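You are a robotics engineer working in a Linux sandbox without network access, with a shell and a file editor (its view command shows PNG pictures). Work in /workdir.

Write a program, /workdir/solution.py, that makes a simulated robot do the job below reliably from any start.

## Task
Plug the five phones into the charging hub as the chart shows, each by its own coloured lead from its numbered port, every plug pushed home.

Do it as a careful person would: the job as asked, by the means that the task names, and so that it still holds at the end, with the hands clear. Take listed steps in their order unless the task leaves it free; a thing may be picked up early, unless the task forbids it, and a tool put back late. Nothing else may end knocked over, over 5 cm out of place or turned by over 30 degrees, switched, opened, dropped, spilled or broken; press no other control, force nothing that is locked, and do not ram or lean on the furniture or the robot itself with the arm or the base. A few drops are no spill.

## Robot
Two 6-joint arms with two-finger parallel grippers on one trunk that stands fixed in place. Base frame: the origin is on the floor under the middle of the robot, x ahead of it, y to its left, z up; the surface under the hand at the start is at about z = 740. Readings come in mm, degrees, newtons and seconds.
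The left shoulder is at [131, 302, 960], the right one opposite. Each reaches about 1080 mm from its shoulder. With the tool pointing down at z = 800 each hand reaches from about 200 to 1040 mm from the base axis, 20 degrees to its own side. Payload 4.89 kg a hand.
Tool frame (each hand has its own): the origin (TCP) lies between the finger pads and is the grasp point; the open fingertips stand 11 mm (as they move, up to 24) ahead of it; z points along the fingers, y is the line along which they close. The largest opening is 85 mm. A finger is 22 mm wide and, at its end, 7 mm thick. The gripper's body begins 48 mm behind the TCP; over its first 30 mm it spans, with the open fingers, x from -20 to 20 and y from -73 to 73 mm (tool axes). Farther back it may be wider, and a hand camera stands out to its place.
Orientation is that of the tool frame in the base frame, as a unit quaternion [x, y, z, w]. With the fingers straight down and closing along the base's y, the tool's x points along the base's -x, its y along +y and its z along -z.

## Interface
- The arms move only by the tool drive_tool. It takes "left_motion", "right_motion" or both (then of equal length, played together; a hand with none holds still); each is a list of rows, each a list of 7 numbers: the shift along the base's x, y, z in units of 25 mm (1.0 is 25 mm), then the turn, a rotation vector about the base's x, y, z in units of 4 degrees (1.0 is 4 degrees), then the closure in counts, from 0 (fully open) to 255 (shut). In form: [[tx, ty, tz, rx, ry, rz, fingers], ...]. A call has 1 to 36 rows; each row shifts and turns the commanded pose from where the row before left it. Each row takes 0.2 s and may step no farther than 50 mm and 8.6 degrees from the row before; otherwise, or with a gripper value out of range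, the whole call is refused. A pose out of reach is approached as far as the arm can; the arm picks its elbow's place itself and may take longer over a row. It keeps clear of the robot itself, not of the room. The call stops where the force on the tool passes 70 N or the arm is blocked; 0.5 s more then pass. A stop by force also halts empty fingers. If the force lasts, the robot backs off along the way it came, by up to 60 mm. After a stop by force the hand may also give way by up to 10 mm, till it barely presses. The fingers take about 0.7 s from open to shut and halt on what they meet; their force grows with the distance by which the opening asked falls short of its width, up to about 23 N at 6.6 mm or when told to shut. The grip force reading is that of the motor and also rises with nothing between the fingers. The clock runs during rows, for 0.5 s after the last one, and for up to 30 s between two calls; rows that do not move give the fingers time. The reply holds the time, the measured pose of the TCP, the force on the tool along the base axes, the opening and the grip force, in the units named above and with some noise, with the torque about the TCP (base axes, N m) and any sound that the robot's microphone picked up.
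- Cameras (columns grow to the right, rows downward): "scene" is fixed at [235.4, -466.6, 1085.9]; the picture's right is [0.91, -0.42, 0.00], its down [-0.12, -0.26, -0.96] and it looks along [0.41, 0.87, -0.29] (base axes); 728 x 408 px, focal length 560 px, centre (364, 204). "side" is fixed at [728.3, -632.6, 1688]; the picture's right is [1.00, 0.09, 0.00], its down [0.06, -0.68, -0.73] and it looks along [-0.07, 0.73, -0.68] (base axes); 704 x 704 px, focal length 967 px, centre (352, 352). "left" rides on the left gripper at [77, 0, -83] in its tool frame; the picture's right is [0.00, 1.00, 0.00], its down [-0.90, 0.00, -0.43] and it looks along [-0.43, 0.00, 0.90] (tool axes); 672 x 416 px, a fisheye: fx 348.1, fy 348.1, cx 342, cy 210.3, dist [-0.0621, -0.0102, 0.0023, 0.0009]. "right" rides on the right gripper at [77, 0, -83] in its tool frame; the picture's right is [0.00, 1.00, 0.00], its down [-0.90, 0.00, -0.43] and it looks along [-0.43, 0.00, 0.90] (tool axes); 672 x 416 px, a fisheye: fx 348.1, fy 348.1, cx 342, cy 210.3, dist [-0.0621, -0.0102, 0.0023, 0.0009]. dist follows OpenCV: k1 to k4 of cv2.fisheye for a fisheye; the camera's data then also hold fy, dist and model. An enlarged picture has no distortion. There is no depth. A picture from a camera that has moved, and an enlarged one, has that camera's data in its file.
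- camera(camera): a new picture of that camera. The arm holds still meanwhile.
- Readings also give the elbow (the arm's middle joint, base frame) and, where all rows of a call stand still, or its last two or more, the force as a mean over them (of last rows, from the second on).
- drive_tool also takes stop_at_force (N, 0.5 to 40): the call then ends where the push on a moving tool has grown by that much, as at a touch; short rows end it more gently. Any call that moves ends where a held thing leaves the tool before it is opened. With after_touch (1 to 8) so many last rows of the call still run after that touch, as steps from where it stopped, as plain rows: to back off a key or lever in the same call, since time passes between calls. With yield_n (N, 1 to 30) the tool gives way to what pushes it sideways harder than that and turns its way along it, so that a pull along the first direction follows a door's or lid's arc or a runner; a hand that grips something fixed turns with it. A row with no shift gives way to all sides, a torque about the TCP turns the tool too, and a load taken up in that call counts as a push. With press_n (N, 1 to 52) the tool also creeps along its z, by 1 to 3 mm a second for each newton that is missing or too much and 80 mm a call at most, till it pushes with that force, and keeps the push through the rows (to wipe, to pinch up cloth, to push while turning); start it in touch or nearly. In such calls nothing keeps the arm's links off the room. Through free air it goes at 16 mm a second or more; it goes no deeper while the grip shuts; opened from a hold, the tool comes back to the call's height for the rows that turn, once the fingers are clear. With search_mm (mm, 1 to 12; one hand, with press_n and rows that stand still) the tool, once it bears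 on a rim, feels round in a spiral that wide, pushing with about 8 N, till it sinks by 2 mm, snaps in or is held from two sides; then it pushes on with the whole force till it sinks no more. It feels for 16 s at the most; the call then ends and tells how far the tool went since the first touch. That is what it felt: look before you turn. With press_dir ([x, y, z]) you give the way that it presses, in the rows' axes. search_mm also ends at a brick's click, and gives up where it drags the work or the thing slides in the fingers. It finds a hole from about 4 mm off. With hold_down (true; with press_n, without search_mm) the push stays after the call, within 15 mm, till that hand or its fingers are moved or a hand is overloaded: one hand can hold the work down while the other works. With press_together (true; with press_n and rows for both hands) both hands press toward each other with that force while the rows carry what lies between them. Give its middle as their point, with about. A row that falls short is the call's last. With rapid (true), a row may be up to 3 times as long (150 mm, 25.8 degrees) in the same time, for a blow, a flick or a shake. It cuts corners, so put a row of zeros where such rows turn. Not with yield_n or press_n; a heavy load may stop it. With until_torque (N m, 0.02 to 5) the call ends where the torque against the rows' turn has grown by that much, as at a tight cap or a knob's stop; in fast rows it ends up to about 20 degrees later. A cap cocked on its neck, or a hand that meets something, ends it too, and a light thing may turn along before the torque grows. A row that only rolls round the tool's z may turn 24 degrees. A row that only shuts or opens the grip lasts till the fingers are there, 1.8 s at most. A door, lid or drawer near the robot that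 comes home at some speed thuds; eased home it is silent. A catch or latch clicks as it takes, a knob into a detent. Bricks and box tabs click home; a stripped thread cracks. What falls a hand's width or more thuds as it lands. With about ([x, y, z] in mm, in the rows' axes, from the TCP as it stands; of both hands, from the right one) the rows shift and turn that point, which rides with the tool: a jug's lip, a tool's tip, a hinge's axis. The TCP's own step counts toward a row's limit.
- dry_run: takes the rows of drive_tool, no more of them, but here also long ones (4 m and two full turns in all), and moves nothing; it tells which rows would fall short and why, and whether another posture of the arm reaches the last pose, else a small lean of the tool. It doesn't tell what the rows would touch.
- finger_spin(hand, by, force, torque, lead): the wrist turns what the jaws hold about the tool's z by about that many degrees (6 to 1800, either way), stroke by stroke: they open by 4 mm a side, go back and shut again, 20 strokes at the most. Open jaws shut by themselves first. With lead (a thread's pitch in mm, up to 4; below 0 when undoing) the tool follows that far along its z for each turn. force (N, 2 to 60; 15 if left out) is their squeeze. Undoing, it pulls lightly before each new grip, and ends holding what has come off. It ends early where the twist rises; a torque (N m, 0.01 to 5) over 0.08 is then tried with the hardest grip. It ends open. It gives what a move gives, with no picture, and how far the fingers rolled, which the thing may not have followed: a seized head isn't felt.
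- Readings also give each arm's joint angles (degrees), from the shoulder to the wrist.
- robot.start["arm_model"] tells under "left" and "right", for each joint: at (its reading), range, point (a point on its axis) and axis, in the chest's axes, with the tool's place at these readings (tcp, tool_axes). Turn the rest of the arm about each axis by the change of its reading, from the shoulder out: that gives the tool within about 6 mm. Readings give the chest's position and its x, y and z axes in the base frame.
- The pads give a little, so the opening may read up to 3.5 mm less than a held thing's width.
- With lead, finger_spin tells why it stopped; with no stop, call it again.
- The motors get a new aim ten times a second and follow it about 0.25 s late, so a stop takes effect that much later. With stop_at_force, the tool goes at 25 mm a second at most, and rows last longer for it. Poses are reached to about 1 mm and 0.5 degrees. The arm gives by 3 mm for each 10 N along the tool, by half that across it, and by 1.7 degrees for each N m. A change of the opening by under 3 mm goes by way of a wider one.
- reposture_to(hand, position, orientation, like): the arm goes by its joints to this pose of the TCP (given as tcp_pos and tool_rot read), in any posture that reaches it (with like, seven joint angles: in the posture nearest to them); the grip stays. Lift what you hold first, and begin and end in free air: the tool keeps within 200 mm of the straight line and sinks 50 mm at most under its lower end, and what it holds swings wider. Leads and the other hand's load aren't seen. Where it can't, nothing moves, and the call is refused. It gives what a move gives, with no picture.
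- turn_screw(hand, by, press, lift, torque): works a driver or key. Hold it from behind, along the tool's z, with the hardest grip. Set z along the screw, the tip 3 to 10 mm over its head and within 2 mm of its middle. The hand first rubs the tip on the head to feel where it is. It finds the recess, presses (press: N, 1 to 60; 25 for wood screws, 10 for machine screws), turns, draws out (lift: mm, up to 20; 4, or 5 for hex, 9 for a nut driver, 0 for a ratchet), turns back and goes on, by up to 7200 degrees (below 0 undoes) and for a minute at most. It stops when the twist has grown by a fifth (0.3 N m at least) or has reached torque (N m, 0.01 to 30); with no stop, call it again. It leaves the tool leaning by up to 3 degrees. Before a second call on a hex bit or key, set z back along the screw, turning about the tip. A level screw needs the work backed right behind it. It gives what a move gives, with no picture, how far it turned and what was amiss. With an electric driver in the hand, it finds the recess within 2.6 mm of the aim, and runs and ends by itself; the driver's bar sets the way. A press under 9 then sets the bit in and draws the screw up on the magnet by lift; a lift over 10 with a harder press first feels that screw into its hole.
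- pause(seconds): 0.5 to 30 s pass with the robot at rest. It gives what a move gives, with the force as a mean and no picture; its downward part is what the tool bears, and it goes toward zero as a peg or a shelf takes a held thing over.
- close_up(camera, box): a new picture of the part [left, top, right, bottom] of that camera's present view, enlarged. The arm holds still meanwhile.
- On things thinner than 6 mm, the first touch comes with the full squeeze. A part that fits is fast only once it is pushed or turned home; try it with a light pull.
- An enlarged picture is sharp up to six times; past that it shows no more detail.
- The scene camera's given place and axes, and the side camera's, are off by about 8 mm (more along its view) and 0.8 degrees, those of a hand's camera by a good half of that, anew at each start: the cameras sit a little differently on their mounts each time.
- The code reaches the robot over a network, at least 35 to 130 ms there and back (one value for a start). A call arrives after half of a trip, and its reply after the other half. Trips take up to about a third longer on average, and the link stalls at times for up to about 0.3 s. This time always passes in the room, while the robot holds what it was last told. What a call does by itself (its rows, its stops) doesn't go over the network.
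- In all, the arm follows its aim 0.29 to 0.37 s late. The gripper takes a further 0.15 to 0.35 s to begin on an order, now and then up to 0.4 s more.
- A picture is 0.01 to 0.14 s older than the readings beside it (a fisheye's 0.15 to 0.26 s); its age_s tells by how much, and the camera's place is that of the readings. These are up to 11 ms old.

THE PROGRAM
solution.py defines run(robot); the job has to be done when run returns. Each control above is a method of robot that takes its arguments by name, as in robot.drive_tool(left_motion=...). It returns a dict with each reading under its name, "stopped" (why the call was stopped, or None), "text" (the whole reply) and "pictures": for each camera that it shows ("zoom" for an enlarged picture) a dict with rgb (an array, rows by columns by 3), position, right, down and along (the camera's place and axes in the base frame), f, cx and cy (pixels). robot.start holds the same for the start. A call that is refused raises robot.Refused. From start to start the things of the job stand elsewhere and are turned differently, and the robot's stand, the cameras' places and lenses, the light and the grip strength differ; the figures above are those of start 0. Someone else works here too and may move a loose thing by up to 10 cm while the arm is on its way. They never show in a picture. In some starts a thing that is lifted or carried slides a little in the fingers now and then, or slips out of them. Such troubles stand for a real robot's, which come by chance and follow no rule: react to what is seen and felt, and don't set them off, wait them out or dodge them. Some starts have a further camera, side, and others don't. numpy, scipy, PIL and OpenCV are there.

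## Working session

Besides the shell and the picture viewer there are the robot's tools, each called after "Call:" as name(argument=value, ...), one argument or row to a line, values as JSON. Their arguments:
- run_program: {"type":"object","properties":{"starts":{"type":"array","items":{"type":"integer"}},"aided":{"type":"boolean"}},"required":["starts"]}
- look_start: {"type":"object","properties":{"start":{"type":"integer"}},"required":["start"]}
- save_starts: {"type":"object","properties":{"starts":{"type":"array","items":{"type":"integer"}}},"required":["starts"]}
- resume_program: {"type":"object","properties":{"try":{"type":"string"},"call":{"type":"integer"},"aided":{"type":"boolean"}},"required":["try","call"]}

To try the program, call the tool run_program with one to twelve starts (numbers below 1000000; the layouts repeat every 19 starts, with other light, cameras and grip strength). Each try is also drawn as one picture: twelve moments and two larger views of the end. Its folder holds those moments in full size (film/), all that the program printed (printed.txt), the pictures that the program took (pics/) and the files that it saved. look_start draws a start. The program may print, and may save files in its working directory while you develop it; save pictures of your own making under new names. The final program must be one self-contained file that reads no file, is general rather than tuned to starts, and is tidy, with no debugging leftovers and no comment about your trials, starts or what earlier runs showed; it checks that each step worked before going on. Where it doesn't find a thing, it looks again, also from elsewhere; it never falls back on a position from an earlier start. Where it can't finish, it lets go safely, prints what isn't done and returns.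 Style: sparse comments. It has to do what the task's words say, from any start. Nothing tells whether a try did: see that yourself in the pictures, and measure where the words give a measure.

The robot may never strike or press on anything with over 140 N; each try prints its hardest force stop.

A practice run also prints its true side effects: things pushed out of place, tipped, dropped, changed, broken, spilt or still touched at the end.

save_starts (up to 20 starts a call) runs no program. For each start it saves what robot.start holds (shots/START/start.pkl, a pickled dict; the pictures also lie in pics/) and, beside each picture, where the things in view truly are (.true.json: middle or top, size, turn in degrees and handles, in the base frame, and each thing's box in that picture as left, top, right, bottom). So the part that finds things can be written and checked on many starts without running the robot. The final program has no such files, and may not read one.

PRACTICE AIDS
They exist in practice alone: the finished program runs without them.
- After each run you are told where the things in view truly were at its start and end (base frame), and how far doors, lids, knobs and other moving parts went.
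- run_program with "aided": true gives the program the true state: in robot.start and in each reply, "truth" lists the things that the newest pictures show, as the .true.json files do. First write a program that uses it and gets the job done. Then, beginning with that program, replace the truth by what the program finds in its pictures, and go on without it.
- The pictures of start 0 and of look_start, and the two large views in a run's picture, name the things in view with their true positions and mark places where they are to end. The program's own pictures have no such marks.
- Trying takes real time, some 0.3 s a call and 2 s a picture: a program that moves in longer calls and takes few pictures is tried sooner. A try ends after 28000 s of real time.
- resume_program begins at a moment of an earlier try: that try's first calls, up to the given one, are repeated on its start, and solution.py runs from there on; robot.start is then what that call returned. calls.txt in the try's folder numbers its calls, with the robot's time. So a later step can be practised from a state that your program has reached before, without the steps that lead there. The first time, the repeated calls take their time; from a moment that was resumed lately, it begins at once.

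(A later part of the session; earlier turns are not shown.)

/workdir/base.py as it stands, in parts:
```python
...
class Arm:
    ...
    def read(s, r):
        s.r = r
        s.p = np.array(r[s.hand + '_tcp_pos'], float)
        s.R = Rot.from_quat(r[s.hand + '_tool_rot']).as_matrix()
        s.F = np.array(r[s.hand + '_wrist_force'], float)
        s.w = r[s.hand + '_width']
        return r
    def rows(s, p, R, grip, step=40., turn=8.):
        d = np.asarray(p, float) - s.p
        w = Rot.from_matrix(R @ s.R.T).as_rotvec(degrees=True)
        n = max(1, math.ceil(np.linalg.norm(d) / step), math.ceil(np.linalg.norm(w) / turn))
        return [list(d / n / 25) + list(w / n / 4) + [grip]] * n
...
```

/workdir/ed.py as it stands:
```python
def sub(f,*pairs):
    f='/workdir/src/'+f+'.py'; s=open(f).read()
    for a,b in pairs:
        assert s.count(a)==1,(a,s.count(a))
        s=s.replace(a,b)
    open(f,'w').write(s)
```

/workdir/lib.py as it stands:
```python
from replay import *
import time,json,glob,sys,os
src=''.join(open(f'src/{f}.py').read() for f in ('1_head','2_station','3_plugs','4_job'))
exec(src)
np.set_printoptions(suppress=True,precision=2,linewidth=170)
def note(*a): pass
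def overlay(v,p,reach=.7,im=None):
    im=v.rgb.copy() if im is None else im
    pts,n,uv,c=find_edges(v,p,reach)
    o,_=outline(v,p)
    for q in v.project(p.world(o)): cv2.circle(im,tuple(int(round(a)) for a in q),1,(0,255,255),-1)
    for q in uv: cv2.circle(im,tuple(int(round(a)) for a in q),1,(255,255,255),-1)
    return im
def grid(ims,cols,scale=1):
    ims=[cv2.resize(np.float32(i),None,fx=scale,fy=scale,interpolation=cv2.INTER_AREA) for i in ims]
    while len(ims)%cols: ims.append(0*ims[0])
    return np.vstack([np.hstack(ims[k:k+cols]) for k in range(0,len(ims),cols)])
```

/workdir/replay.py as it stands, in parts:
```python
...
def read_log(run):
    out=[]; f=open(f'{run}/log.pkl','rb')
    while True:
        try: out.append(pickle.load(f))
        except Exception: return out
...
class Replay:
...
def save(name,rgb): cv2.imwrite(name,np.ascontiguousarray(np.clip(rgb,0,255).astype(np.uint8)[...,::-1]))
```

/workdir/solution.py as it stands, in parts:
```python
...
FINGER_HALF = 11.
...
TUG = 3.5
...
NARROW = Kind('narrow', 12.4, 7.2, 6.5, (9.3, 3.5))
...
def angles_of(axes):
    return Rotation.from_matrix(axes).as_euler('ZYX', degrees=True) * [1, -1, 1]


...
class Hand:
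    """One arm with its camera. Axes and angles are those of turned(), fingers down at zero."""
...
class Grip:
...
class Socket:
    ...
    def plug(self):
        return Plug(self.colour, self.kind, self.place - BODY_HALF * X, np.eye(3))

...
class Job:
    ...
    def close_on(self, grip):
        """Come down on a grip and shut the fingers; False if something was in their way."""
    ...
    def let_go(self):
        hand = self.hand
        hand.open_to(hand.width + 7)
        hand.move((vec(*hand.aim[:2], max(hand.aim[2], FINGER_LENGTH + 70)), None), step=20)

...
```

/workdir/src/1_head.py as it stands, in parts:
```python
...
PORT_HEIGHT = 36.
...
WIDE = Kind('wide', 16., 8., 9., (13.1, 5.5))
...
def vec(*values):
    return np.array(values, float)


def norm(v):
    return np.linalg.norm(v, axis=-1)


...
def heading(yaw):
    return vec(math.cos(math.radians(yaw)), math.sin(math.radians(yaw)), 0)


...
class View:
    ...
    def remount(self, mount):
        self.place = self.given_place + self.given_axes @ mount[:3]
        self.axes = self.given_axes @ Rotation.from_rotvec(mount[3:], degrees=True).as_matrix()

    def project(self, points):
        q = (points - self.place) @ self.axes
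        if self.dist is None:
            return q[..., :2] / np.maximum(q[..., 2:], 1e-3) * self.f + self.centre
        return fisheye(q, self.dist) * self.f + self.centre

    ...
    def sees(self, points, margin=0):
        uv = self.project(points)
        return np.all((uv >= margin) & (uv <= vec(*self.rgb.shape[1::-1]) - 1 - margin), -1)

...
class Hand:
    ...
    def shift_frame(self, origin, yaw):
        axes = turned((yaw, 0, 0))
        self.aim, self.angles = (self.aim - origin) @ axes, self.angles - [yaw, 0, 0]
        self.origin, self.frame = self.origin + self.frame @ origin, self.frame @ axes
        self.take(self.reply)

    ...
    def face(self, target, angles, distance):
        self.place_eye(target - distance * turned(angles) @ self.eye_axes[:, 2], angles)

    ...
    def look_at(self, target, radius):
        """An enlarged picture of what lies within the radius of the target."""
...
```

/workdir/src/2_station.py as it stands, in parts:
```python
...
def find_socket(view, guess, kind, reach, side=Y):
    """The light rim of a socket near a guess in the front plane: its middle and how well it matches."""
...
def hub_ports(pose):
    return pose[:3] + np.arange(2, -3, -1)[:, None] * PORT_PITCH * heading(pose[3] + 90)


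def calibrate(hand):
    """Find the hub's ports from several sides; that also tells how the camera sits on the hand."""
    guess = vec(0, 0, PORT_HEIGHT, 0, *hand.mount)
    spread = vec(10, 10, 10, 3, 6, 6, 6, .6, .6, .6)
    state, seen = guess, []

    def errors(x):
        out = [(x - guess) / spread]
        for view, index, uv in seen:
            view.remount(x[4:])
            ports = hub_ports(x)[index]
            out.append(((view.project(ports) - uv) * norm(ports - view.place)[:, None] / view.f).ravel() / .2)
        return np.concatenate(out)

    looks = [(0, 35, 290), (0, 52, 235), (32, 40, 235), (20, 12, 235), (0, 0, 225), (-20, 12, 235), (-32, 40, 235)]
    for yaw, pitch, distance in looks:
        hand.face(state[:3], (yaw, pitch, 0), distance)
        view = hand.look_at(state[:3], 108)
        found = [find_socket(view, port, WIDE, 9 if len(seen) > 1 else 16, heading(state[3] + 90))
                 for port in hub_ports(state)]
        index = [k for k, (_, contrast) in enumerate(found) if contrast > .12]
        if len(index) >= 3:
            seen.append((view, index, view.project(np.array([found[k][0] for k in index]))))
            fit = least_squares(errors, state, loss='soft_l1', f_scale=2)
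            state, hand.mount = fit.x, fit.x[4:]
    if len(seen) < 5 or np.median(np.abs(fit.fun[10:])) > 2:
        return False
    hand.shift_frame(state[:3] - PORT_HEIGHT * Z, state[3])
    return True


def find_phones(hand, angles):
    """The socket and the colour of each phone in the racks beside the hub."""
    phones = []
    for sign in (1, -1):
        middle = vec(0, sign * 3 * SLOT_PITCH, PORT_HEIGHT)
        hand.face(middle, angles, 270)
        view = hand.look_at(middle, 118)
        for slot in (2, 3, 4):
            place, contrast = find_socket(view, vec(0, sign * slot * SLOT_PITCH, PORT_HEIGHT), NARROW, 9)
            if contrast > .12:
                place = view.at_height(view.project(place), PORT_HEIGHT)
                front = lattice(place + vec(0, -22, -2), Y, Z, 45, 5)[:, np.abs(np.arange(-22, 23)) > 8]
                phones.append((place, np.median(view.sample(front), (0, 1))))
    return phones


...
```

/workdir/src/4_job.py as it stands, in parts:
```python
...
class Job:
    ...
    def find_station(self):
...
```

View /workdir/v/a.png

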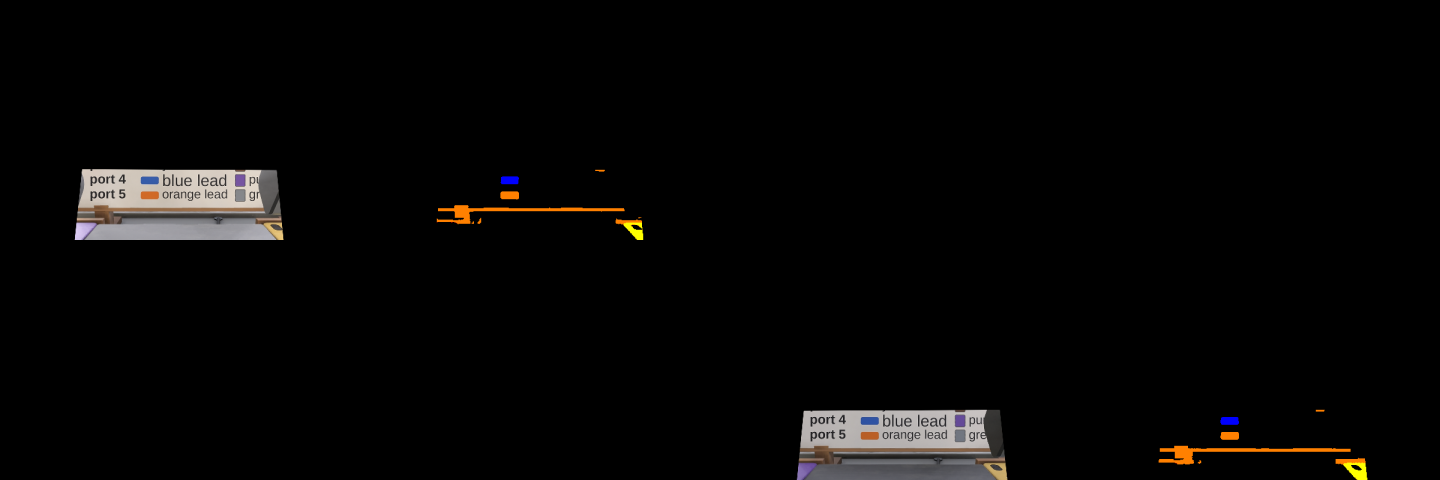

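```bash
cd /workdir; head -5 runs/013_start5/notes.txt; head -14 runs/013_start5/calls.txt | cut -c1-150; cat exp_reseat.py | head -40; cat build.sh
```

```text
hub 0.81442577 [730.  353.7   0. ] 0
hub 0.8321123 [726.41 351.37   0.  ] 0
calibrated [724.07 345.12 739.61] [-0.07 -0.    0.  ] [-4.87 -0.39  9.74  0.28 -0.47  0.2 ]
plan [('green', [0.5, -160.1, 36.0]), ('red', [-0.7, 240.1, 36.0]), ('yellow', [0.6, -240.2, 36.0]), ('blue', [-0.8, 160.2, 36.0]), ('orange', [0.7, -320.2, 36.0])]
survey 42
1 4.0 s drive_tool
2 6.8 s drive_tool
3 6.9 s camera
4 10.8 s drive_tool
5 10.8 s close_up
6 13.0 s drive_tool
7 13.1 s close_up
8 15.8 s drive_tool
9 15.9 s close_up
10 18.6 s drive_tool
11 18.7 s close_up
12 21.1 s drive_tool
13 21.1 s close_up
14 23.5 s drive_tool

def restore(job, run):
    import re
    hand = job.hand
    txt = open(f'/workdir/runs/{run}/notes.txt').read() if False else NOTES[run]
    v = [float(x) for x in re.findall(r'-?\d+\.\d*', txt[0])]
    hand.shift_frame(vec(*v[:3]) - hand.origin, v[3]); hand.mount = vec(*v[6:12])
    for k, (colour, place) in enumerate(eval(txt[1][5:])):
        port = Socket(f'{colour} port', colour, WIDE, hub_ports(vec(0, 0, PORT_HEIGHT, 0))[k], filled=True)
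        port.partner = Socket(f'{colour} phone', colour, NARROW, vec(*place), port, True)
        job.sockets += [port, port.partner]
    hand.station = (-365, 285)

def run(robot):
    st = dict(robot.start); st.update(FIX)
    st['pictures'] = {'left': robot.camera(camera='left')['pictures']['left']}
    robot.start = st
    job = Job(robot); hand = job.hand
    name = '010_start11' if robot.start['time_s'] > 680 else '010_start15'
    restore(job, name)
    def look(socket):
        hand.face(socket.plug.place, (0, -20, 0), 200)
        view = hand.look_at(socket.plug.place, 36).unmasked()
        plug = fit_plug([view], socket.plug, (6, 5, .5, 2, 2, 20), (8, 6, 4, 2.5, 1.4, 1, .7))
        note(socket.name, plug.place - socket.plug.place, angles_of(plug.axes), round(plug.score, 2), hand.p)
        return plug
    found = [(s, look(s)) for s in sorted(job.sockets, key=lambda s: s.place[1])]
    found.sort(key=lambda f: -abs(f[1].yaw))
    good = [f for f in found[::-1] if f[0].kind is WIDE][:1]
    for socket, plug in found[:2] + good:
        tail = plug.world(-BODY_HALF * X)[1] - socket.place[1]
        hand.heard = ''
        job.close_on(Grip(vec(plug.place[0] - 3, socket.place[1], PORT_HEIGHT - 5), (0, 0, 0), socket.kind.width + 9 + 2 * abs(tail)))
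        note('closed', socket.name, hand.force, hand.heard)
        held = job.look_at_held(replace(socket.plug, place=vec(plug.place[0], *socket.place[1:]), gripped=True).relative_to(hand))[1]
        if (socket, plug) == good[0]:
            for _ in range(8):
                hand.move((hand.aim - .6 * X, None), rest=3); note('pull', hand.p - socket.place, hand.force, hand.heard)
        job.push(socket, held)
        job.ease()
cat src/1_head.py src/2_station.py src/3_plugs.py src/4_job.py dev_tail.py > solution.py; python3 -m pyflakes solution.py 2>/dev/null; python3 -c "import solution"
```

```bash
cd /workdir; cat replay.py; cat > t14.py <<'E'
from mos import *
log=read_log('runs/013_start5')
for k,(n,kw,r) in enumerate(log[:42]): print(k,n,r['left_tcp_pos'],r['stopped'],kw.get('box'))
E
python3 t14.py | head -44 | cut -c1-120
```

```text
import pickle, sys, numpy as np, cv2
def read_log(run):
    out=[]; f=open(f'{run}/log.pkl','rb')
    while True:
        try: out.append(pickle.load(f))
        except Exception: return out
def decode(r):
    r=dict(r); r['pictures']={c:dict(p,rgb=cv2.imdecode(np.frombuffer(p['rgb'],np.uint8),1)) for c,p in r['pictures'].items()}; return r
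class End(BaseException): pass
class Replay:
    class Refused(Exception): pass
    def __init__(s,run,stop=None):
        s.log=read_log(run); s.start=decode(s.log[0][2]); s.n=0; s.stop=stop or len(s.log)-1
    def __getattr__(s,name):
        def call(**kw):
            if s.n>=s.stop: raise End('end')
            s.n+=1
            if s.log[s.n][0]!=name: raise End(f'diverged at {s.n}: {name} vs {s.log[s.n][0]}')
            return decode(s.log[s.n][2])
        return call
def save(name,rgb): cv2.imwrite(name,np.ascontiguousarray(np.clip(rgb,0,255).astype(np.uint8)[...,::-1]))
0 start [434.9, 444.4, 1023.5] None None
1 drive_tool [435.0, 444.3, 1023.5] None None
2 drive_tool [499.5, 329.0, 1030.0] None NoneTraceback (most recent call last):
  File "/workdir/t14.py", line 3, in <module>
    for k,(n,kw,r) in enumerate(log[:42]): print(k,n,r['left_tcp_pos'],r['stopped'],kw.get('box'))
                                                     ~^^^^^^^^^^^^^^^^
KeyError: 'left_tcp_pos'
```

```bash
cd /workdir; cat > t14.py <<'E'
from mos import *
import lib
R=Replay('runs/013_start5',40)
fs=lib.find_socket; ims=[]
def f(view,guess,kind,reach,side=Y):
    r=fs(view,guess,kind,reach,side); print('  ',r[0]-guess,round(float(r[1]),2),end='')
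    if not ims or ims[-1] is not view.rgb: ims.append(view.rgb)
    return r
lib.find_socket=f
ls=lib.least_squares
def l(*a,**k):
    r=ls(*a,**k); print('\nFIT',r.x,np.median(np.abs(r.fun[10:]))); return r
lib.least_squares=l
lib.note=print
j=Job(R)
try: j.find_station()
except End as e: print(e)
save('v/a.png',grid(ims,7,.32))
E
python3 t14.py
```

```text
hub 0.81442577 [730.  353.7   0. ] 0
   [ 0.    3.85 -2.16] -0.03   [ 0.    0.7  -1.98] 0.01   [-0.   -1.54 -1.88] 0.1   [-0.   -3.71 -1.72] 0.13   [-0.   -5.77 -1.6 ] 0.17   [ 0.    3.22 -0.51] -0.0   [ 0.    1.27 -0.39] -0.01   [-0.   -1.59 -0.26] 0.01   [-0.   -5.21 -0.14] 0.0   [-0.   -6.95 -0.01] 0.09   [ 0.   10.87 -4.28] -0.03   [ 0.    6.46 -4.2 ] -0.0   [ 0.    3.66 -4.1 ] 0.01   [-0.   -1.73 -3.99] -0.0   [-0.   -4.24 -3.94] -0.02   [  0.     8.86 -10.34] -0.01   [  0.     4.31 -10.12] -0.01   [ 0.    1.42 -9.97] 0.01   [-0.   -4.13 -9.74] 0.0   [-0.   -6.71 -9.56] 0.0   [  0.    5.9 -11.8] 0.0   [  0.     2.87 -11.29] 0.03   [ -0.    -2.88 -10.96] 0.03   [ -0.    -6.86 -10.84] 0.01   [ -0.    -9.39 -10.46] 0.0   [ 0.    1.06 -4.18] 0.02   [-0.   -0.82 -3.87] -0.01   [-0.   -4.34 -3.61] -0.0   [-0.   -6.57 -3.3 ] 0.31   [-0.   -8.74 -3.04] 0.51   [-0.   -0.64 -0.39] 0.0   [-0.   -2.6  -0.16] 0.24   [-0.   -4.51  0.05] 0.65   [-0.   -6.28  0.29] 0.82   [-0.   -7.93  0.5 ] 0.85
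FIT [-6.39  0.91 39.29  0.35  0.88 -0.22  2.38  0.06  0.06  0.09] 0.03046528755446338
hub 0.82843846 [726.42 351.37   0.  ] 0
   [ 0.    5.11 -0.46] 0.68   [ 0.    3.5  -0.41] 0.72   [ 0.    2.14 -0.34] 0.77   [ 0.    0.85 -0.25] 0.85   [-0.   -0.3  -0.22] 0.92
FIT [-6.02  1.05 39.15  0.49  0.5  -0.17  4.79  0.06 -0.07 -0.07] 0.04265579400664794
   [ 0.   -0.2  -1.69] 0.85   [ 0.   -0.34 -1.6 ] 0.92   [ 0.   -0.48 -1.51] 0.93   [ 0.01 -0.62 -1.41] 0.93   [ 0.01 -0.77 -1.32] 1.04
FIT [-2.35 -0.76 35.95 -0.04  1.17 -0.36  9.56  0.22 -0.58  0.17] 0.04823060602879788
   [ 0.    2.43 -1.84] 0.78   [ 0.    1.84 -1.83] 0.85   [ 0.    1.27 -1.83] 1.0   [ 0.    0.62 -1.83] 0.91   [-0.   -0.02 -1.83] 0.97
FIT [-2.58 -6.8  35.65 -0.21 -5.02 -0.51  9.28  0.27 -0.55  0.25] 0.18225267459668074
   [-0.   -0.08  0.3 ] 0.67   [-0.   -0.13  0.42] 0.78   [-0.   -0.13  0.5 ] 0.83   [-0.   -0.08  0.62] 0.88   [0.   0.01 0.7 ] 0.89
FIT [-2.38 -7.01 35.09 -0.13 -5.37 -1.38  9.71  0.18 -0.52  0.22] 0.21473046590620748
   [ 0.    0.68 -1.09] 0.42   [ 0.    0.33 -0.82] 0.44   [ 0.    0.03 -0.93] 0.48   [-0.   -0.23 -0.88] 0.42   [-0.   -0.47 -0.71] 0.37
FIT [-2.44 -6.35 35.61 -0.08 -4.84 -0.46  9.62  0.28 -0.49  0.21] 0.33227139192564975
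   [0.   0.07 0.06] 0.91   [0.   0.01 0.05] 0.91   [-0.   -0.05 -0.01] 0.86   [-0.   -0.09 -0.02] 0.82   [-0.   -0.13 -0.06] 0.72
FIT [-2.45 -6.35 35.61 -0.1  -4.83 -0.49  9.67  0.27 -0.49  0.22] 0.2876518558294108
   [ 0.    0.21 -0.05] 0.98   [ 0.    0.18 -0.09] 0.97   [ 0.    0.16 -0.15] 0.97   [ 0.    0.14 -0.19] 0.91   [ 0.    0.19 -0.24] 0.92
FIT [-2.35 -6.25 35.61 -0.07 -4.87 -0.39  9.74  0.28 -0.47  0.2 ] 0.3130870921733247
calibrated [724.07 345.12 739.61] [-0.07 -0.    0.  ] [-4.87 -0.39  9.74  0.28 -0.47  0.2 ] [1.02 1.   0.98]
```

```bash
cd /workdir; cp -r src src_017; python3 - <<'E'
from ed import sub
s=open('src/2_station.py').read()
a=s.index("def calibrate(hand):"); b=s.index("def find_phones(")
s=s[:a]+'''def find_ports(view, pose, reach):
    """Which of the hub's ports the view shows near their places for this pose, and at which pixels."""
    found = [find_socket(view, port, WIDE, reach, heading(pose[3] + 90)) for port in hub_ports(pose)]
    places, contrasts = map(np.array, zip(*found))
    evenly_spaced = norm(np.diff(places, 2, axis=0)).max() < 2 and view.sees(places, 15).all()
    index = np.flatnonzero((contrasts > .12) | evenly_spaced)
    return index, view.project(places[index])


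def calibrate(hand):
    """Find the hub's ports from several sides; that also tells how the camera sits on the hand."""
    guess = vec(0, 0, PORT_HEIGHT, 0, *hand.mount)
    spread = vec(10, 10, 10, 3, 6, 6, 6, .6, .6, .6)
    state, views, seen = guess, [], []

    def errors(x):
        out = [(x - guess) / spread]
        for view, index, uv in seen:
            view.remount(x[4:])
            ports = hub_ports(x)[index]
            out.append(((view.project(ports) - uv) * norm(ports - view.place)[:, None] / view.f).ravel() / .2)
        return np.concatenate(out)

    looks = [(0, 35, 290), (0, 52, 235), (32, 40, 235), (20, 12, 235), (0, 0, 225), (-20, 12, 235), (-32, 40, 235)]
    for yaw, pitch, distance in looks:
        hand.face(state[:3], (yaw, pitch, 0), distance)
        views.append(hand.look_at(state[:3], 108))
        reach, seen = 18 if len(seen) < 3 else 9, []
        for view in views:
            view.remount(state[4:])
            index, uv = find_ports(view, state, reach)
            if len(index) >= 3:
                seen.append((view, index, uv))
        fit = least_squares(errors, state, loss='soft_l1', f_scale=2)
        state, hand.mount = fit.x, fit.x[4:]
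    if len(seen) < 5 or np.median(np.abs(fit.fun[10:])) > 2:
        hand.mount = guess[4:]
        return False
    hand.shift_frame(state[:3] - PORT_HEIGHT * Z, state[3])
    return True


'''+s[b:]
open('src/2_station.py','w').write(s)
E
cat > t15.py <<'E'
import sys,glob,re,time
from replay import *
from multiprocessing import Pool
d=sys.argv[1]
exec(''.join(open(f'{d}/{f}.py').read() for f in ('1_head','2_station','3_plugs','4_job')))
cv2.setNumThreads(1)
np.set_printoptions(suppress=True,precision=2,linewidth=170)
def note(*a): pass
def one(a):
    run,seed=a
    R=Replay('runs/'+run,17); R.log=R.log[:18]
    off=np.random.default_rng(seed+hash(run[-2:].encode().hex().__len__())+sum(map(ord,run))*7).normal(0,4.5,3)*(seed>0)
    for n,kw,r in R.log:
        p=r['pictures'].get('left') or r['pictures'].get('zoom')
        if p is None: continue
        if n=='start': continue
        if n=='camera': ax=np.array([p['right'],p['down'],p['along']]).T
        p['position']=np.array(p['position'])+np.array([p['right'],p['down'],p['along']]).T@off
    line=[l for l in open(f'runs/{run}/notes.txt') if l.startswith('calibrated')][0]
    v=np.array([float(x) for x in re.findall(r'-?\d+\.\d*',line)])
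    j=Job(R); t=time.process_time()
    try: j.find_station()
    except End: return run,v[6:9]-off,None,0
    return run,v[6:9]-off,j.hand.origin-v[:3],time.process_time()-t
runs=sorted(r[5:] for r in glob.glob('runs/017*')+glob.glob('runs/013*'))
with Pool(6) as p: res=p.map(one,[(r,s) for r in runs for s in range(4)])
for r in res:
    if r[2] is None or np.abs(r[2]).max()>.6: print(*r)
print(len(res),sum(r[2] is None for r in res),np.mean([r[3] for r in res]), np.abs([r[2] for r in res[::4] if r[2] is not None]).max(0))
print('true mount sd',np.std([r[1] for r in res[::4]],0))
E
nproc; OMP_NUM_THREADS=1 python3 t15.py src_017; OMP_NUM_THREADS=1 python3 t15.py src
```

```text
2
013_start11 [-11.21  -7.78  -4.9 ] None 0
013_start11 [ 5.7  -3.13  2.18] None 0
013_start5 [-4.87 -0.39  9.74] None 0
013_start5 [-17.1    1.44   5.84] [0.2  0.46 0.65] 2.1122654430000005
013_start7 [  6.35   5.48 -12.21] None 0
013_start7 [ -6.04   5.99 -12.85] None 0
013_start8 [-7.63 -9.91  6.68] None 0
013_start8 [ 4.12 -5.78  8.09] None 0
013_start8 [ 4.5  -5.92 12.59] None 0
017_start1011 [ 5.86 -8.17  1.39] None 0
017_start2014 [-0.83 -1.68  8.53] None 0
017_start9 [-8.57 -1.33  4.09] None 0
80 11 1.7284409288750004 [0.01 0.01 0.  ]
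true mount sd [2.23 1.92 4.34]
013_start7 [  6.35   5.48 -12.21] None 0
013_start7 [ -6.04   5.99 -12.85] None 0
017_start1011 [ 5.86 -8.17  1.39] None 0
80 3 3.056210884175 [0.08 0.46 0.49]
true mount sd [2.23 1.92 4.34]
```

```bash
cd /workdir; cat > t16.py <<'E'
import sys; sys.argv=['','src']
s=open('t15.py').read(); exec(s[:s.index('runs=sorted')])
def note(*a): print(*a)
fp=find_ports
def find_ports(view,pose,reach):
    found = [find_socket(view, port, WIDE, reach, heading(pose[3] + 90)) for port in hub_ports(pose)]
    r=fp(view,pose,reach)
    print(r[0],np.array([f[0] for f in found])[:,1:].T.ravel()-hub_ports(pose)[:,1:].T.ravel(),np.array([f[1] for f in found]))
    return r
for a in [('013_start7',s) for s in (1,2,3)]+[('017_start1011',s) for s in (1,2,3)]:
    import io,contextlib
    b=io.StringIO()
    with contextlib.redirect_stdout(b): r=one(a)
    if r[2] is None: print(r); print('\n'.join(b.getvalue().split('\n')[:8]))
E
python3 t16.py
```

```text
('013_start7', array([  6.35,   5.48, -12.21]), None, 0)
hub 0.8691477 [811.31 382.04   0.  ] -2
[] [-8.7  -6.98 -4.48 14.74  1.54 15.11 15.44 15.72 15.88 16.41] [-0.02 -0.02 -0.01 -0.02 -0.02]
[] [-8.7  -6.98 -4.48 14.74  1.54 15.11 15.44 15.72 15.88 16.41] [-0.02 -0.02 -0.01 -0.02 -0.02]
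[] [-10.11  -8.17  -4.38 -15.91   9.01  10.76  10.61  10.49  10.29  10.24] [-0.01 -0.   -0.01 -0.01 -0.  ]
[] [-8.7  -6.98 -4.48 14.74  1.54 15.11 15.44 15.72 15.88 16.41] [-0.02 -0.02 -0.01 -0.02 -0.02]
[] [-10.11  -8.17  -4.38 -15.91   9.01  10.76  10.61  10.49  10.29  10.24] [-0.01 -0.   -0.01 -0.01 -0.  ]
[] [-18.   -17.98 -13.37  -8.74  15.4   16.62  17.13  17.58  18.    18.  ] [-0.01 -0.02 -0.01 -0.    0.  ]
[] [-8.7  -6.98 -4.48 14.74  1.54 15.11 15.44 15.72 15.88 16.41] [-0.02 -0.02 -0.01 -0.02 -0.02]
('013_start7', array([ -6.04,   5.99, -12.85]), None, 0)
hub 0.86240184 [811.33 393.1    0.  ] 0
[] [-8.39 -6.09 -3.31 15.96  2.28 15.92 15.6  15.24 15.04 14.66] [-0.01 -0.02 -0.01 -0.02 -0.02]
[] [-8.39 -6.09 -3.31 15.96  2.28 15.92 15.6  15.24 15.04 14.66] [-0.01 -0.02 -0.01 -0.02 -0.02]
[] [ -9.91  -7.14  -3.03 -15.03   9.84  10.57  10.25   9.98   9.54   9.41] [-0.01 -0.   -0.01 -0.01 -0.01]
[] [-8.39 -6.09 -3.31 15.96  2.28 15.92 15.6  15.24 15.04 14.66] [-0.01 -0.02 -0.01 -0.02 -0.02]
[] [ -9.91  -7.14  -3.03 -15.03   9.84  10.57  10.25   9.98   9.54   9.41] [-0.01 -0.   -0.01 -0.01 -0.01]
[] [-17.72 -14.31  -9.92  -6.29  16.58  14.29  14.25  14.17  14.09  14.06] [-0.02 -0.01 -0.   -0.01 -0.02]
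[] [-8.39 -6.09 -3.31 15.96  2.28 15.92 15.6  15.24 15.04 14.66] [-0.01 -0.02 -0.01 -0.02 -0.02]
('017_start1011', array([ 5.86, -8.17,  1.39]), None, 0)
hub 0.7604997 [748.83 336.25   0.  ] 0
[] [ 8.25  5.99  1.62 -1.76 -4.08 -2.44 -2.3  -2.19 -2.06 -1.94] [-0.   -0.02 -0.01 -0.01 -0.01]
[] [ 8.25  5.99  1.62 -1.76 -4.08 -2.44 -2.3  -2.19 -2.06 -1.94] [-0.   -0.02 -0.01 -0.01 -0.01]
[] [10.99  5.59  2.83 -2.72 -6.95  4.89  5.09  5.1   5.26  5.28] [-0.01  0.02 -0.    0.    0.01]
[] [ 8.25  5.99  1.62 -1.76 -4.08 -2.44 -2.3  -2.19 -2.06 -1.94] [-0.   -0.02 -0.01 -0.01 -0.01]
[] [10.99  5.59  2.83 -2.72 -6.95  4.89  5.09  5.1   5.26  5.28] [-0.01  0.02 -0.    0.    0.01]
[] [-17.57  17.34  16.61  12.8    7.55   0.09   0.09   0.02  -0.07  -0.16] [ 0.02  0.01  0.04  0.   -0.01]
[] [ 8.25  5.99  1.62 -1.76 -4.08 -2.44 -2.3  -2.19 -2.06 -1.94] [-0.   -0.02 -0.01 -0.01 -0.01]
```

```bash
cd /workdir; python3 - <<'E'
s=open('src/2_station.py').read()
a=s.index("def find_ports("); b=s.index("def calibrate(")
s=s[:a]+'''def find_ports(view, pose, reach):
    """The hub's ports at about this pose, or a little nearer or farther: their indices and their pixels."""
    for scale in (1, 1.03, .97, 1.06, .94, 1.09, .91):
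        ports = hub_ports(np.r_[view.place + scale * (pose[:3] - view.place), pose[3]])
        found = [find_socket(view, port, WIDE, reach, heading(pose[3] + 90)) for port in ports]
        index = [k for k, (_, contrast) in enumerate(found) if contrast > .12]
        if len(index) >= 4:
            return index, view.project(np.array([found[k][0] for k in index]))
    return None


'''+s[b:]
a=s.index("    state, views, seen = guess"); 
s=s.replace("state, views, seen = guess, [], []","state, seen = guess, []")
a=s.index("        views.append(hand.look_at(state[:3], 108))"); b=s.index("    if len(seen) < 5")
s=s[:a]+'''        view = hand.look_at(state[:3], 108)
        ports = find_ports(view, state, 9 if len(seen) > 2 else 18)
        if ports:
            seen.append((view, *ports))
            fit = least_squares(errors, state, loss='soft_l1', f_scale=2)
            state, hand.mount = fit.x, fit.x[4:]
'''+s[b:]
open('src/2_station.py','w').write(s)
E
OMP_NUM_THREADS=1 python3 t15.py src
```

```text
80 0 2.2613179433375 [0.09 0.45 0.49]
true mount sd [2.23 1.92 4.34]
```

```bash
cd /workdir; python3 - <<'E'
from ed import sub
sub('4_job',("""        tips = grip.place + (.6 + FINGER_HALF * abs(heading(grip.angles[1])[1])) * Z
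""","""        _, pitch, roll = np.abs(np.sin(np.radians(grip.angles)))
        tips = grip.place + (.6 + FINGER_HALF * pitch + (grip.opening / 2 + FINGER_THICKNESS) * roll) * Z
"""),
("""        if not self.close_on(grip) or hand.width < NARROW.height - 1.2 or hand.width > WIDE.width + 1.2:
""","""        closed, roll = self.close_on(grip), angles_of(plug.axes)[2]
        if closed and abs(roll) > 12 and 1.2 < hand.width - plug.kind.width < 2.6:  # caught across its corners
            closed = self.close_on(Grip(grip.place, (*grip.angles[:2], np.sign(roll) * 13), hand.width + 6))
        if not closed or hand.width < NARROW.height - 1.2 or hand.width > WIDE.width + 1.2:
"""))
sub('1_head',("FINGER_HALF = 11.\n","FINGER_HALF = 11.\nFINGER_THICKNESS = 7.\n"))
E
cat > faults.py <<'E'

# ---- fault injection ----
_count = Counter()
def _slip_in(hand, fraction):
    drive = hand.drive
    def d(rows, **o):
        hand.drive = drive
        k = int(len(rows) * fraction)
        if not drive(rows[:k], **o): return False
        drive([[0] * 6 + [170]]); drive([[0] * 6 + [255]])
        note('  FAULT slip at', hand.p)
        return drive(rows[k:], **o)
    return d
_bring, _plug_in, _move = Job.bring, Job.plug_in, Hand.move
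def bring(self, socket, held):
    _count['bring'] += 1
    if _count['bring'] in FAULT_BRING: self.hand.drive = _slip_in(self.hand, FAULT_BRING[_count['bring']])
    return _bring(self, socket, held)
Job.bring = bring
def move(self, *poses, **o):
    if o.get('stop_at_force') == TUG:
        _count['shift'] += 1
        if _count['shift'] in FAULT_SHIFT: self.drive = _slip_in(self, FAULT_SHIFT[_count['shift']])
    return _move(self, *poses, **o)
Hand.move = move
_insert = Job.insert
def insert(self, socket, held):
    r = _insert(self, socket, held)
    if r: _count['insert'] += 1; self.last = socket
    return r
Job.insert = insert
def plug_in(self, rough):
    before = _count['insert']
    r = _plug_in(self, rough)
    if r and _count['insert'] != before and _count['insert'] in FAULT_PULL:
        s = self.last; hand = self.hand
        self.close_on(Grip(s.plug.place - vec(3, 0, 5), (0, 0, 0), s.kind.width + 9))
        hand.move((hand.aim - FAULT_PULL[_count['insert']] * X, None), step=2)
        note('  FAULT pulled', s.name, hand.heard); self.let_go()
    return r
Job.plug_in = plug_in
E
sh build.sh; cat faults.py >> solution.py; cat >> solution.py <<'E'
FAULT_BRING = {2: .5, 6: .8}
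FAULT_SHIFT = {1: .5}
FAULT_PULL = {6: 14, 9: 5}
E
python3 -c "import solution"
```

```text
(no output)
```

Call:
run_program(
  starts=[13,15,16,17,18],
)

```text
start 13: the program ran to its end; ended at 1178 s after 552 calls; force stops 0; side effects: none; picture: runs/018_start13/film.png
truly, at the start (base frame, mm): red charging lead middle [654.0, 549.0, 742.0]; wide red plug middle [762.0, 565.0, 744.0], turned -62.0 degrees; narrow red plug middle [721.0, 629.0, 744.0], turned -62.0 degrees; green charging lead middle [616.0, 497.0, 744.0]; wide green plug middle [723.0, 499.0, 745.0], turned -111.0 degrees; narrow green plug middle [695.0, 427.0, 744.0], turned -110.0 degrees; blue charging lead middle [619.0, 359.0, 742.0]; wide blue plug middle [716.0, 314.0, 744.0], turned -94.0 degrees; narrow blue plug middle [720.0, 390.0, 744.0], turned -94.0 degrees; yellow charging lead middle [615.0, 170.0, 742.0]; wide yellow plug middle [716.0, 205.0, 744.0], turned -92.0 degrees; narrow yellow plug middle [712.0, 129.0, 744.0], turned -92.0 degrees; orange charging lead middle [488.0, 134.0, 742.0]; wide orange plug middle [583.0, 184.0, 744.0], turned -83.0 degrees; narrow orange plug middle [591.0, 108.0, 744.0], turned -83.0 degrees; spray pump middle [570.0, -80.0, 784.0], turned -90.0 degrees
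truly, at the end (base frame, mm): red charging lead middle [675.0, 486.0, 760.0]; wide red plug middle [762.0, 385.0, 776.0], turned -90.0 degrees; narrow red plug middle [761.0, 585.0, 776.0], turned -90.0 degrees; green charging lead middle [684.0, 304.0, 761.0]; wide green plug middle [762.0, 425.0, 776.0], turned -90.0 degrees; narrow green plug middle [761.0, 185.0, 776.0], turned -91.0 degrees; blue charging lead middle [675.0, 404.0, 759.0]; wide blue plug middle [762.0, 305.0, 776.0], turned -90.0 degrees; narrow blue plug middle [761.0, 505.0, 776.0], turned -90.0 degrees; yellow charging lead middle [685.0, 226.0, 758.0]; wide yellow plug middle [762.0, 345.0, 776.0], turned -90.0 degrees; narrow yellow plug middle [761.0, 105.0, 776.0], turned -90.0 degrees; orange charging lead middle [684.0, 146.0, 760.0]; wide orange plug middle [762.0, 265.0, 776.0], turned -90.0 degrees; narrow orange plug middle [761.0, 25.0, 776.0], turned -90.0 degrees; white customer phone middle [845.0, 585.0, 776.0], turned -90.0 degrees
All ten plugs are home.
wall 1260 cpu 42 calls 552

start 15: the program ran to its end; ended at 940 s after 478 calls; force stops 0; side effects: none; picture: runs/018_start15/film.png
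truly, at the start (base frame, mm): red charging lead middle [583.0, 584.0, 742.0]; wide red plug middle [690.0, 592.0, 744.0], turned -67.0 degrees; narrow red plug middle [657.0, 660.0, 744.0], turned -65.0 degrees; green charging lead middle [572.0, 503.0, 744.0]; wide green plug middle [674.0, 500.0, 744.0], turned -115.0 degrees; narrow green plug middle [654.0, 430.0, 744.0], turned -117.0 degrees; blue charging lead middle [514.0, 315.0, 742.0]; wide blue plug middle [620.0, 294.0, 744.0], turned -80.0 degrees; narrow blue plug middle [605.0, 369.0, 744.0], turned -80.0 degrees; yellow charging lead middle [526.0, 184.0, 742.0]; wide yellow plug middle [626.0, 225.0, 744.0], turned -89.0 degrees; narrow yellow plug middle [626.0, 149.0, 744.0], turned -89.0 degrees; orange charging lead middle [454.0, 109.0, 743.0]; wide orange plug middle [532.0, 182.0, 745.0], turned -68.0 degrees; narrow orange plug middle [560.0, 111.0, 744.0], turned -68.0 degrees; spray pump middle [520.0, -80.0, 784.0], turned -90.0 degrees
truly, at the end (base frame, mm): red charging lead middle [625.0, 485.0, 760.0]; wide red plug middle [712.0, 385.0, 776.0], turned -90.0 degrees; narrow red plug middle [711.0, 585.0, 776.0], turned -90.0 degrees; green charging lead middle [634.0, 305.0, 761.0]; wide green plug middle [712.0, 425.0, 776.0], turned -90.0 degrees; narrow green plug middle [711.0, 185.0, 776.0], turned -90.0 degrees; blue charging lead middle [626.0, 405.0, 759.0]; wide blue plug middle [712.0, 305.0, 776.0], turned -90.0 degrees; narrow blue plug middle [711.0, 505.0, 776.0], turned -90.0 degrees; yellow charging lead middle [633.0, 226.0, 763.0]; wide yellow plug middle [712.0, 345.0, 776.0], turned -90.0 degrees; narrow yellow plug middle [711.0, 105.0, 776.0], turned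 -90.0 degrees; orange charging lead middle [635.0, 146.0, 760.0]; wide orange plug middle [712.0, 265.0, 776.0], turned -90.0 degrees; narrow orange plug middle [711.0, 25.0, 776.0], turned -90.0 degrees; white customer phone middle [795.0, 585.0, 776.0], turned -90.0 degrees
All ten plugs are home.
wall 1038 cpu 36 calls 478

start 16: the program ran to its end; ended at 1720 s after 806 calls; force stops 0; side effects: none; picture: runs/018_start16/film.png
truly, at the start (base frame, mm): red charging lead middle [585.0, 550.0, 743.0]; wide red plug middle [686.0, 514.0, 744.0], turned -89.0 degrees; narrow red plug middle [683.0, 590.0, 744.0], turned -88.0 degrees; green charging lead middle [579.0, 502.0, 742.0]; wide green plug middle [675.0, 553.0, 744.0], turned -82.0 degrees; narrow green plug middle [681.0, 477.0, 744.0], turned -82.0 degrees; blue charging lead middle [554.0, 217.0, 743.0]; wide blue plug middle [653.0, 176.0, 744.0], turned -92.0 degrees; narrow blue plug middle [654.0, 252.0, 744.0], turned -92.0 degrees; yellow charging lead middle [557.0, 178.0, 742.0]; wide yellow plug middle [658.0, 213.0, 744.0], turned -92.0 degrees; narrow yellow plug middle [655.0, 137.0, 744.0], turned -92.0 degrees; orange charging lead middle [565.0, 10.0, 742.0]; wide orange plug middle [669.0, 37.0, 744.0], turned -96.0 degrees; narrow orange plug middle [659.0, -39.0, 744.0], turned -96.0 degrees; spray pump middle [520.0, -80.0, 784.0], turned -90.0 degrees
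truly, at the end (base frame, mm): red charging lead middle [626.0, 481.0, 759.0]; wide red plug middle [712.0, 385.0, 776.0], turned -90.0 degrees; narrow red plug middle [711.0, 585.0, 776.0], turned -90.0 degrees; green charging lead middle [635.0, 299.0, 771.0]; wide green plug middle [712.0, 425.0, 776.0], turned -90.0 degrees; narrow green plug middle [711.0, 185.0, 776.0], turned -90.0 degrees; blue charging lead middle [629.0, 392.0, 766.0]; wide blue plug middle [712.0, 305.0, 777.0], turned -90.0 degrees; narrow blue plug middle [711.0, 505.0, 776.0], turned -90.0 degrees; yellow charging lead middle [641.0, 232.0, 775.0]; wide yellow plug middle [712.0, 345.0, 776.0], turned 90.0 degrees; narrow yellow plug middle [711.0, 105.0, 776.0], turned -90.0 degrees; orange charging lead middle [633.0, 146.0, 766.0]; wide orange plug middle [712.0, 265.0, 776.0], turned -90.0 degrees; narrow orange plug middle [711.0, 25.0, 776.0], turned -90.0 degrees; white customer phone middle [795.0, 585.0, 776.0], turned -90.0 degrees
All ten plugs are home.
wall 1862 cpu 60 calls 806

start 17: the program ran to its end; ended at 982 s after 490 calls; force stops 0; side effects: none; picture: runs/018_start17/film.png
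truly, at the start (base frame, mm): red charging lead middle [522.0, 596.0, 742.0]; wide red plug middle [617.0, 547.0, 744.0], turned -96.0 degrees; narrow red plug middle [624.0, 623.0, 744.0], turned -96.0 degrees; green charging lead middle [489.0, 373.0, 743.0]; wide green plug middle [596.0, 397.0, 744.0], turned -98.0 degrees; narrow green plug middle [577.0, 319.0, 744.0], turned -97.0 degrees; blue charging lead middle [560.0, 351.0, 742.0]; wide blue plug middle [654.0, 301.0, 744.0], turned -95.0 degrees; narrow blue plug middle [663.0, 377.0, 744.0], turned -96.0 degrees; yellow charging lead middle [502.0, 153.0, 742.0]; wide yellow plug middle [593.0, 209.0, 744.0], turned -80.0 degrees; narrow yellow plug middle [606.0, 134.0, 744.0], turned -80.0 degrees; orange charging lead middle [535.0, 34.0, 742.0]; wide orange plug middle [641.0, 52.0, 744.0], turned -101.0 degrees; narrow orange plug middle [625.0, -23.0, 744.0], turned -101.0 degrees; spray pump middle [520.0, -80.0, 784.0], turned -90.0 degrees
truly, at the end (base frame, mm): red charging lead middle [626.0, 485.0, 759.0]; wide red plug middle [712.0, 385.0, 776.0], turned -90.0 degrees; narrow red plug middle [711.0, 585.0, 776.0], turned -90.0 degrees; green charging lead middle [634.0, 307.0, 761.0]; wide green plug middle [712.0, 425.0, 776.0], turned -90.0 degrees; narrow green plug middle [711.0, 185.0, 776.0], turned -90.0 degrees; blue charging lead middle [625.0, 404.0, 759.0]; wide blue plug middle [712.0, 305.0, 776.0], turned -90.0 degrees; narrow blue plug middle [711.0, 505.0, 776.0], turned -90.0 degrees; yellow charging lead middle [633.0, 226.0, 765.0]; wide yellow plug middle [712.0, 345.0, 776.0], turned -90.0 degrees; narrow yellow plug middle [711.0, 105.0, 776.0], turned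 -90.0 degrees; orange charging lead middle [635.0, 145.0, 758.0]; wide orange plug middle [712.0, 265.0, 776.0], turned -90.0 degrees; narrow orange plug middle [711.0, 24.0, 776.0], turned -90.0 degrees; white customer phone middle [795.0, 585.0, 776.0], turned -90.0 degrees
All ten plugs are home.
wall 1075 cpu 34 calls 490

start 18: the program ran to its end; ended at 1052 s after 526 calls; force stops 0; side effects: none; picture: runs/018_start18/film.png
truly, at the start (base frame, mm): red charging lead middle [685.0, 526.0, 742.0]; wide red plug middle [792.0, 520.0, 744.0], turned -72.0 degrees; narrow red plug middle [768.0, 592.0, 744.0], turned -72.0 degrees; green charging lead middle [608.0, 380.0, 742.0]; wide green plug middle [715.0, 382.0, 744.0], turned -110.0 degrees; narrow green plug middle [688.0, 311.0, 744.0], turned -110.0 degrees; blue charging lead middle [686.0, 349.0, 744.0]; wide blue plug middle [781.0, 302.0, 744.0], turned -93.0 degrees; narrow blue plug middle [784.0, 378.0, 744.0], turned -93.0 degrees; yellow charging lead middle [684.0, 156.0, 742.0]; wide yellow plug middle [773.0, 216.0, 744.0], turned -77.0 degrees; narrow yellow plug middle [789.0, 142.0, 744.0], turned -77.0 degrees; orange charging lead middle [656.0, -17.0, 742.0]; wide orange plug middle [747.0, 36.0, 744.0], turned -78.0 degrees; narrow orange plug middle [762.0, -38.0, 744.0], turned -78.0 degrees; spray pump middle [620.0, -80.0, 784.0], turned -90.0 degrees
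truly, at the end (base frame, mm): red charging lead middle [725.0, 485.0, 761.0]; wide red plug middle [812.0, 385.0, 776.0], turned -90.0 degrees; narrow red plug middle [811.0, 585.0, 776.0], turned -90.0 degrees; green charging lead middle [735.0, 305.0, 760.0]; wide green plug middle [812.0, 425.0, 776.0], turned -90.0 degrees; narrow green plug middle [811.0, 184.0, 776.0], turned -90.0 degrees; blue charging lead middle [727.0, 405.0, 760.0]; wide blue plug middle [812.0, 305.0, 776.0], turned -90.0 degrees; narrow blue plug middle [811.0, 504.0, 776.0], turned -90.0 degrees; yellow charging lead middle [736.0, 226.0, 759.0]; wide yellow plug middle [812.0, 345.0, 776.0], turned -90.0 degrees; narrow yellow plug middle [811.0, 104.0, 776.0], turned -90.0 degrees; orange charging lead middle [734.0, 147.0, 760.0]; wide orange plug middle [812.0, 265.0, 776.0], turned -90.0 degrees; narrow orange plug middle [811.0, 25.0, 776.0], turned -90.0 degrees; white customer phone middle [895.0, 585.0, 776.0], turned -90.0 degrees
All ten plugs are home.
wall 1094 cpu 39 calls 526
```

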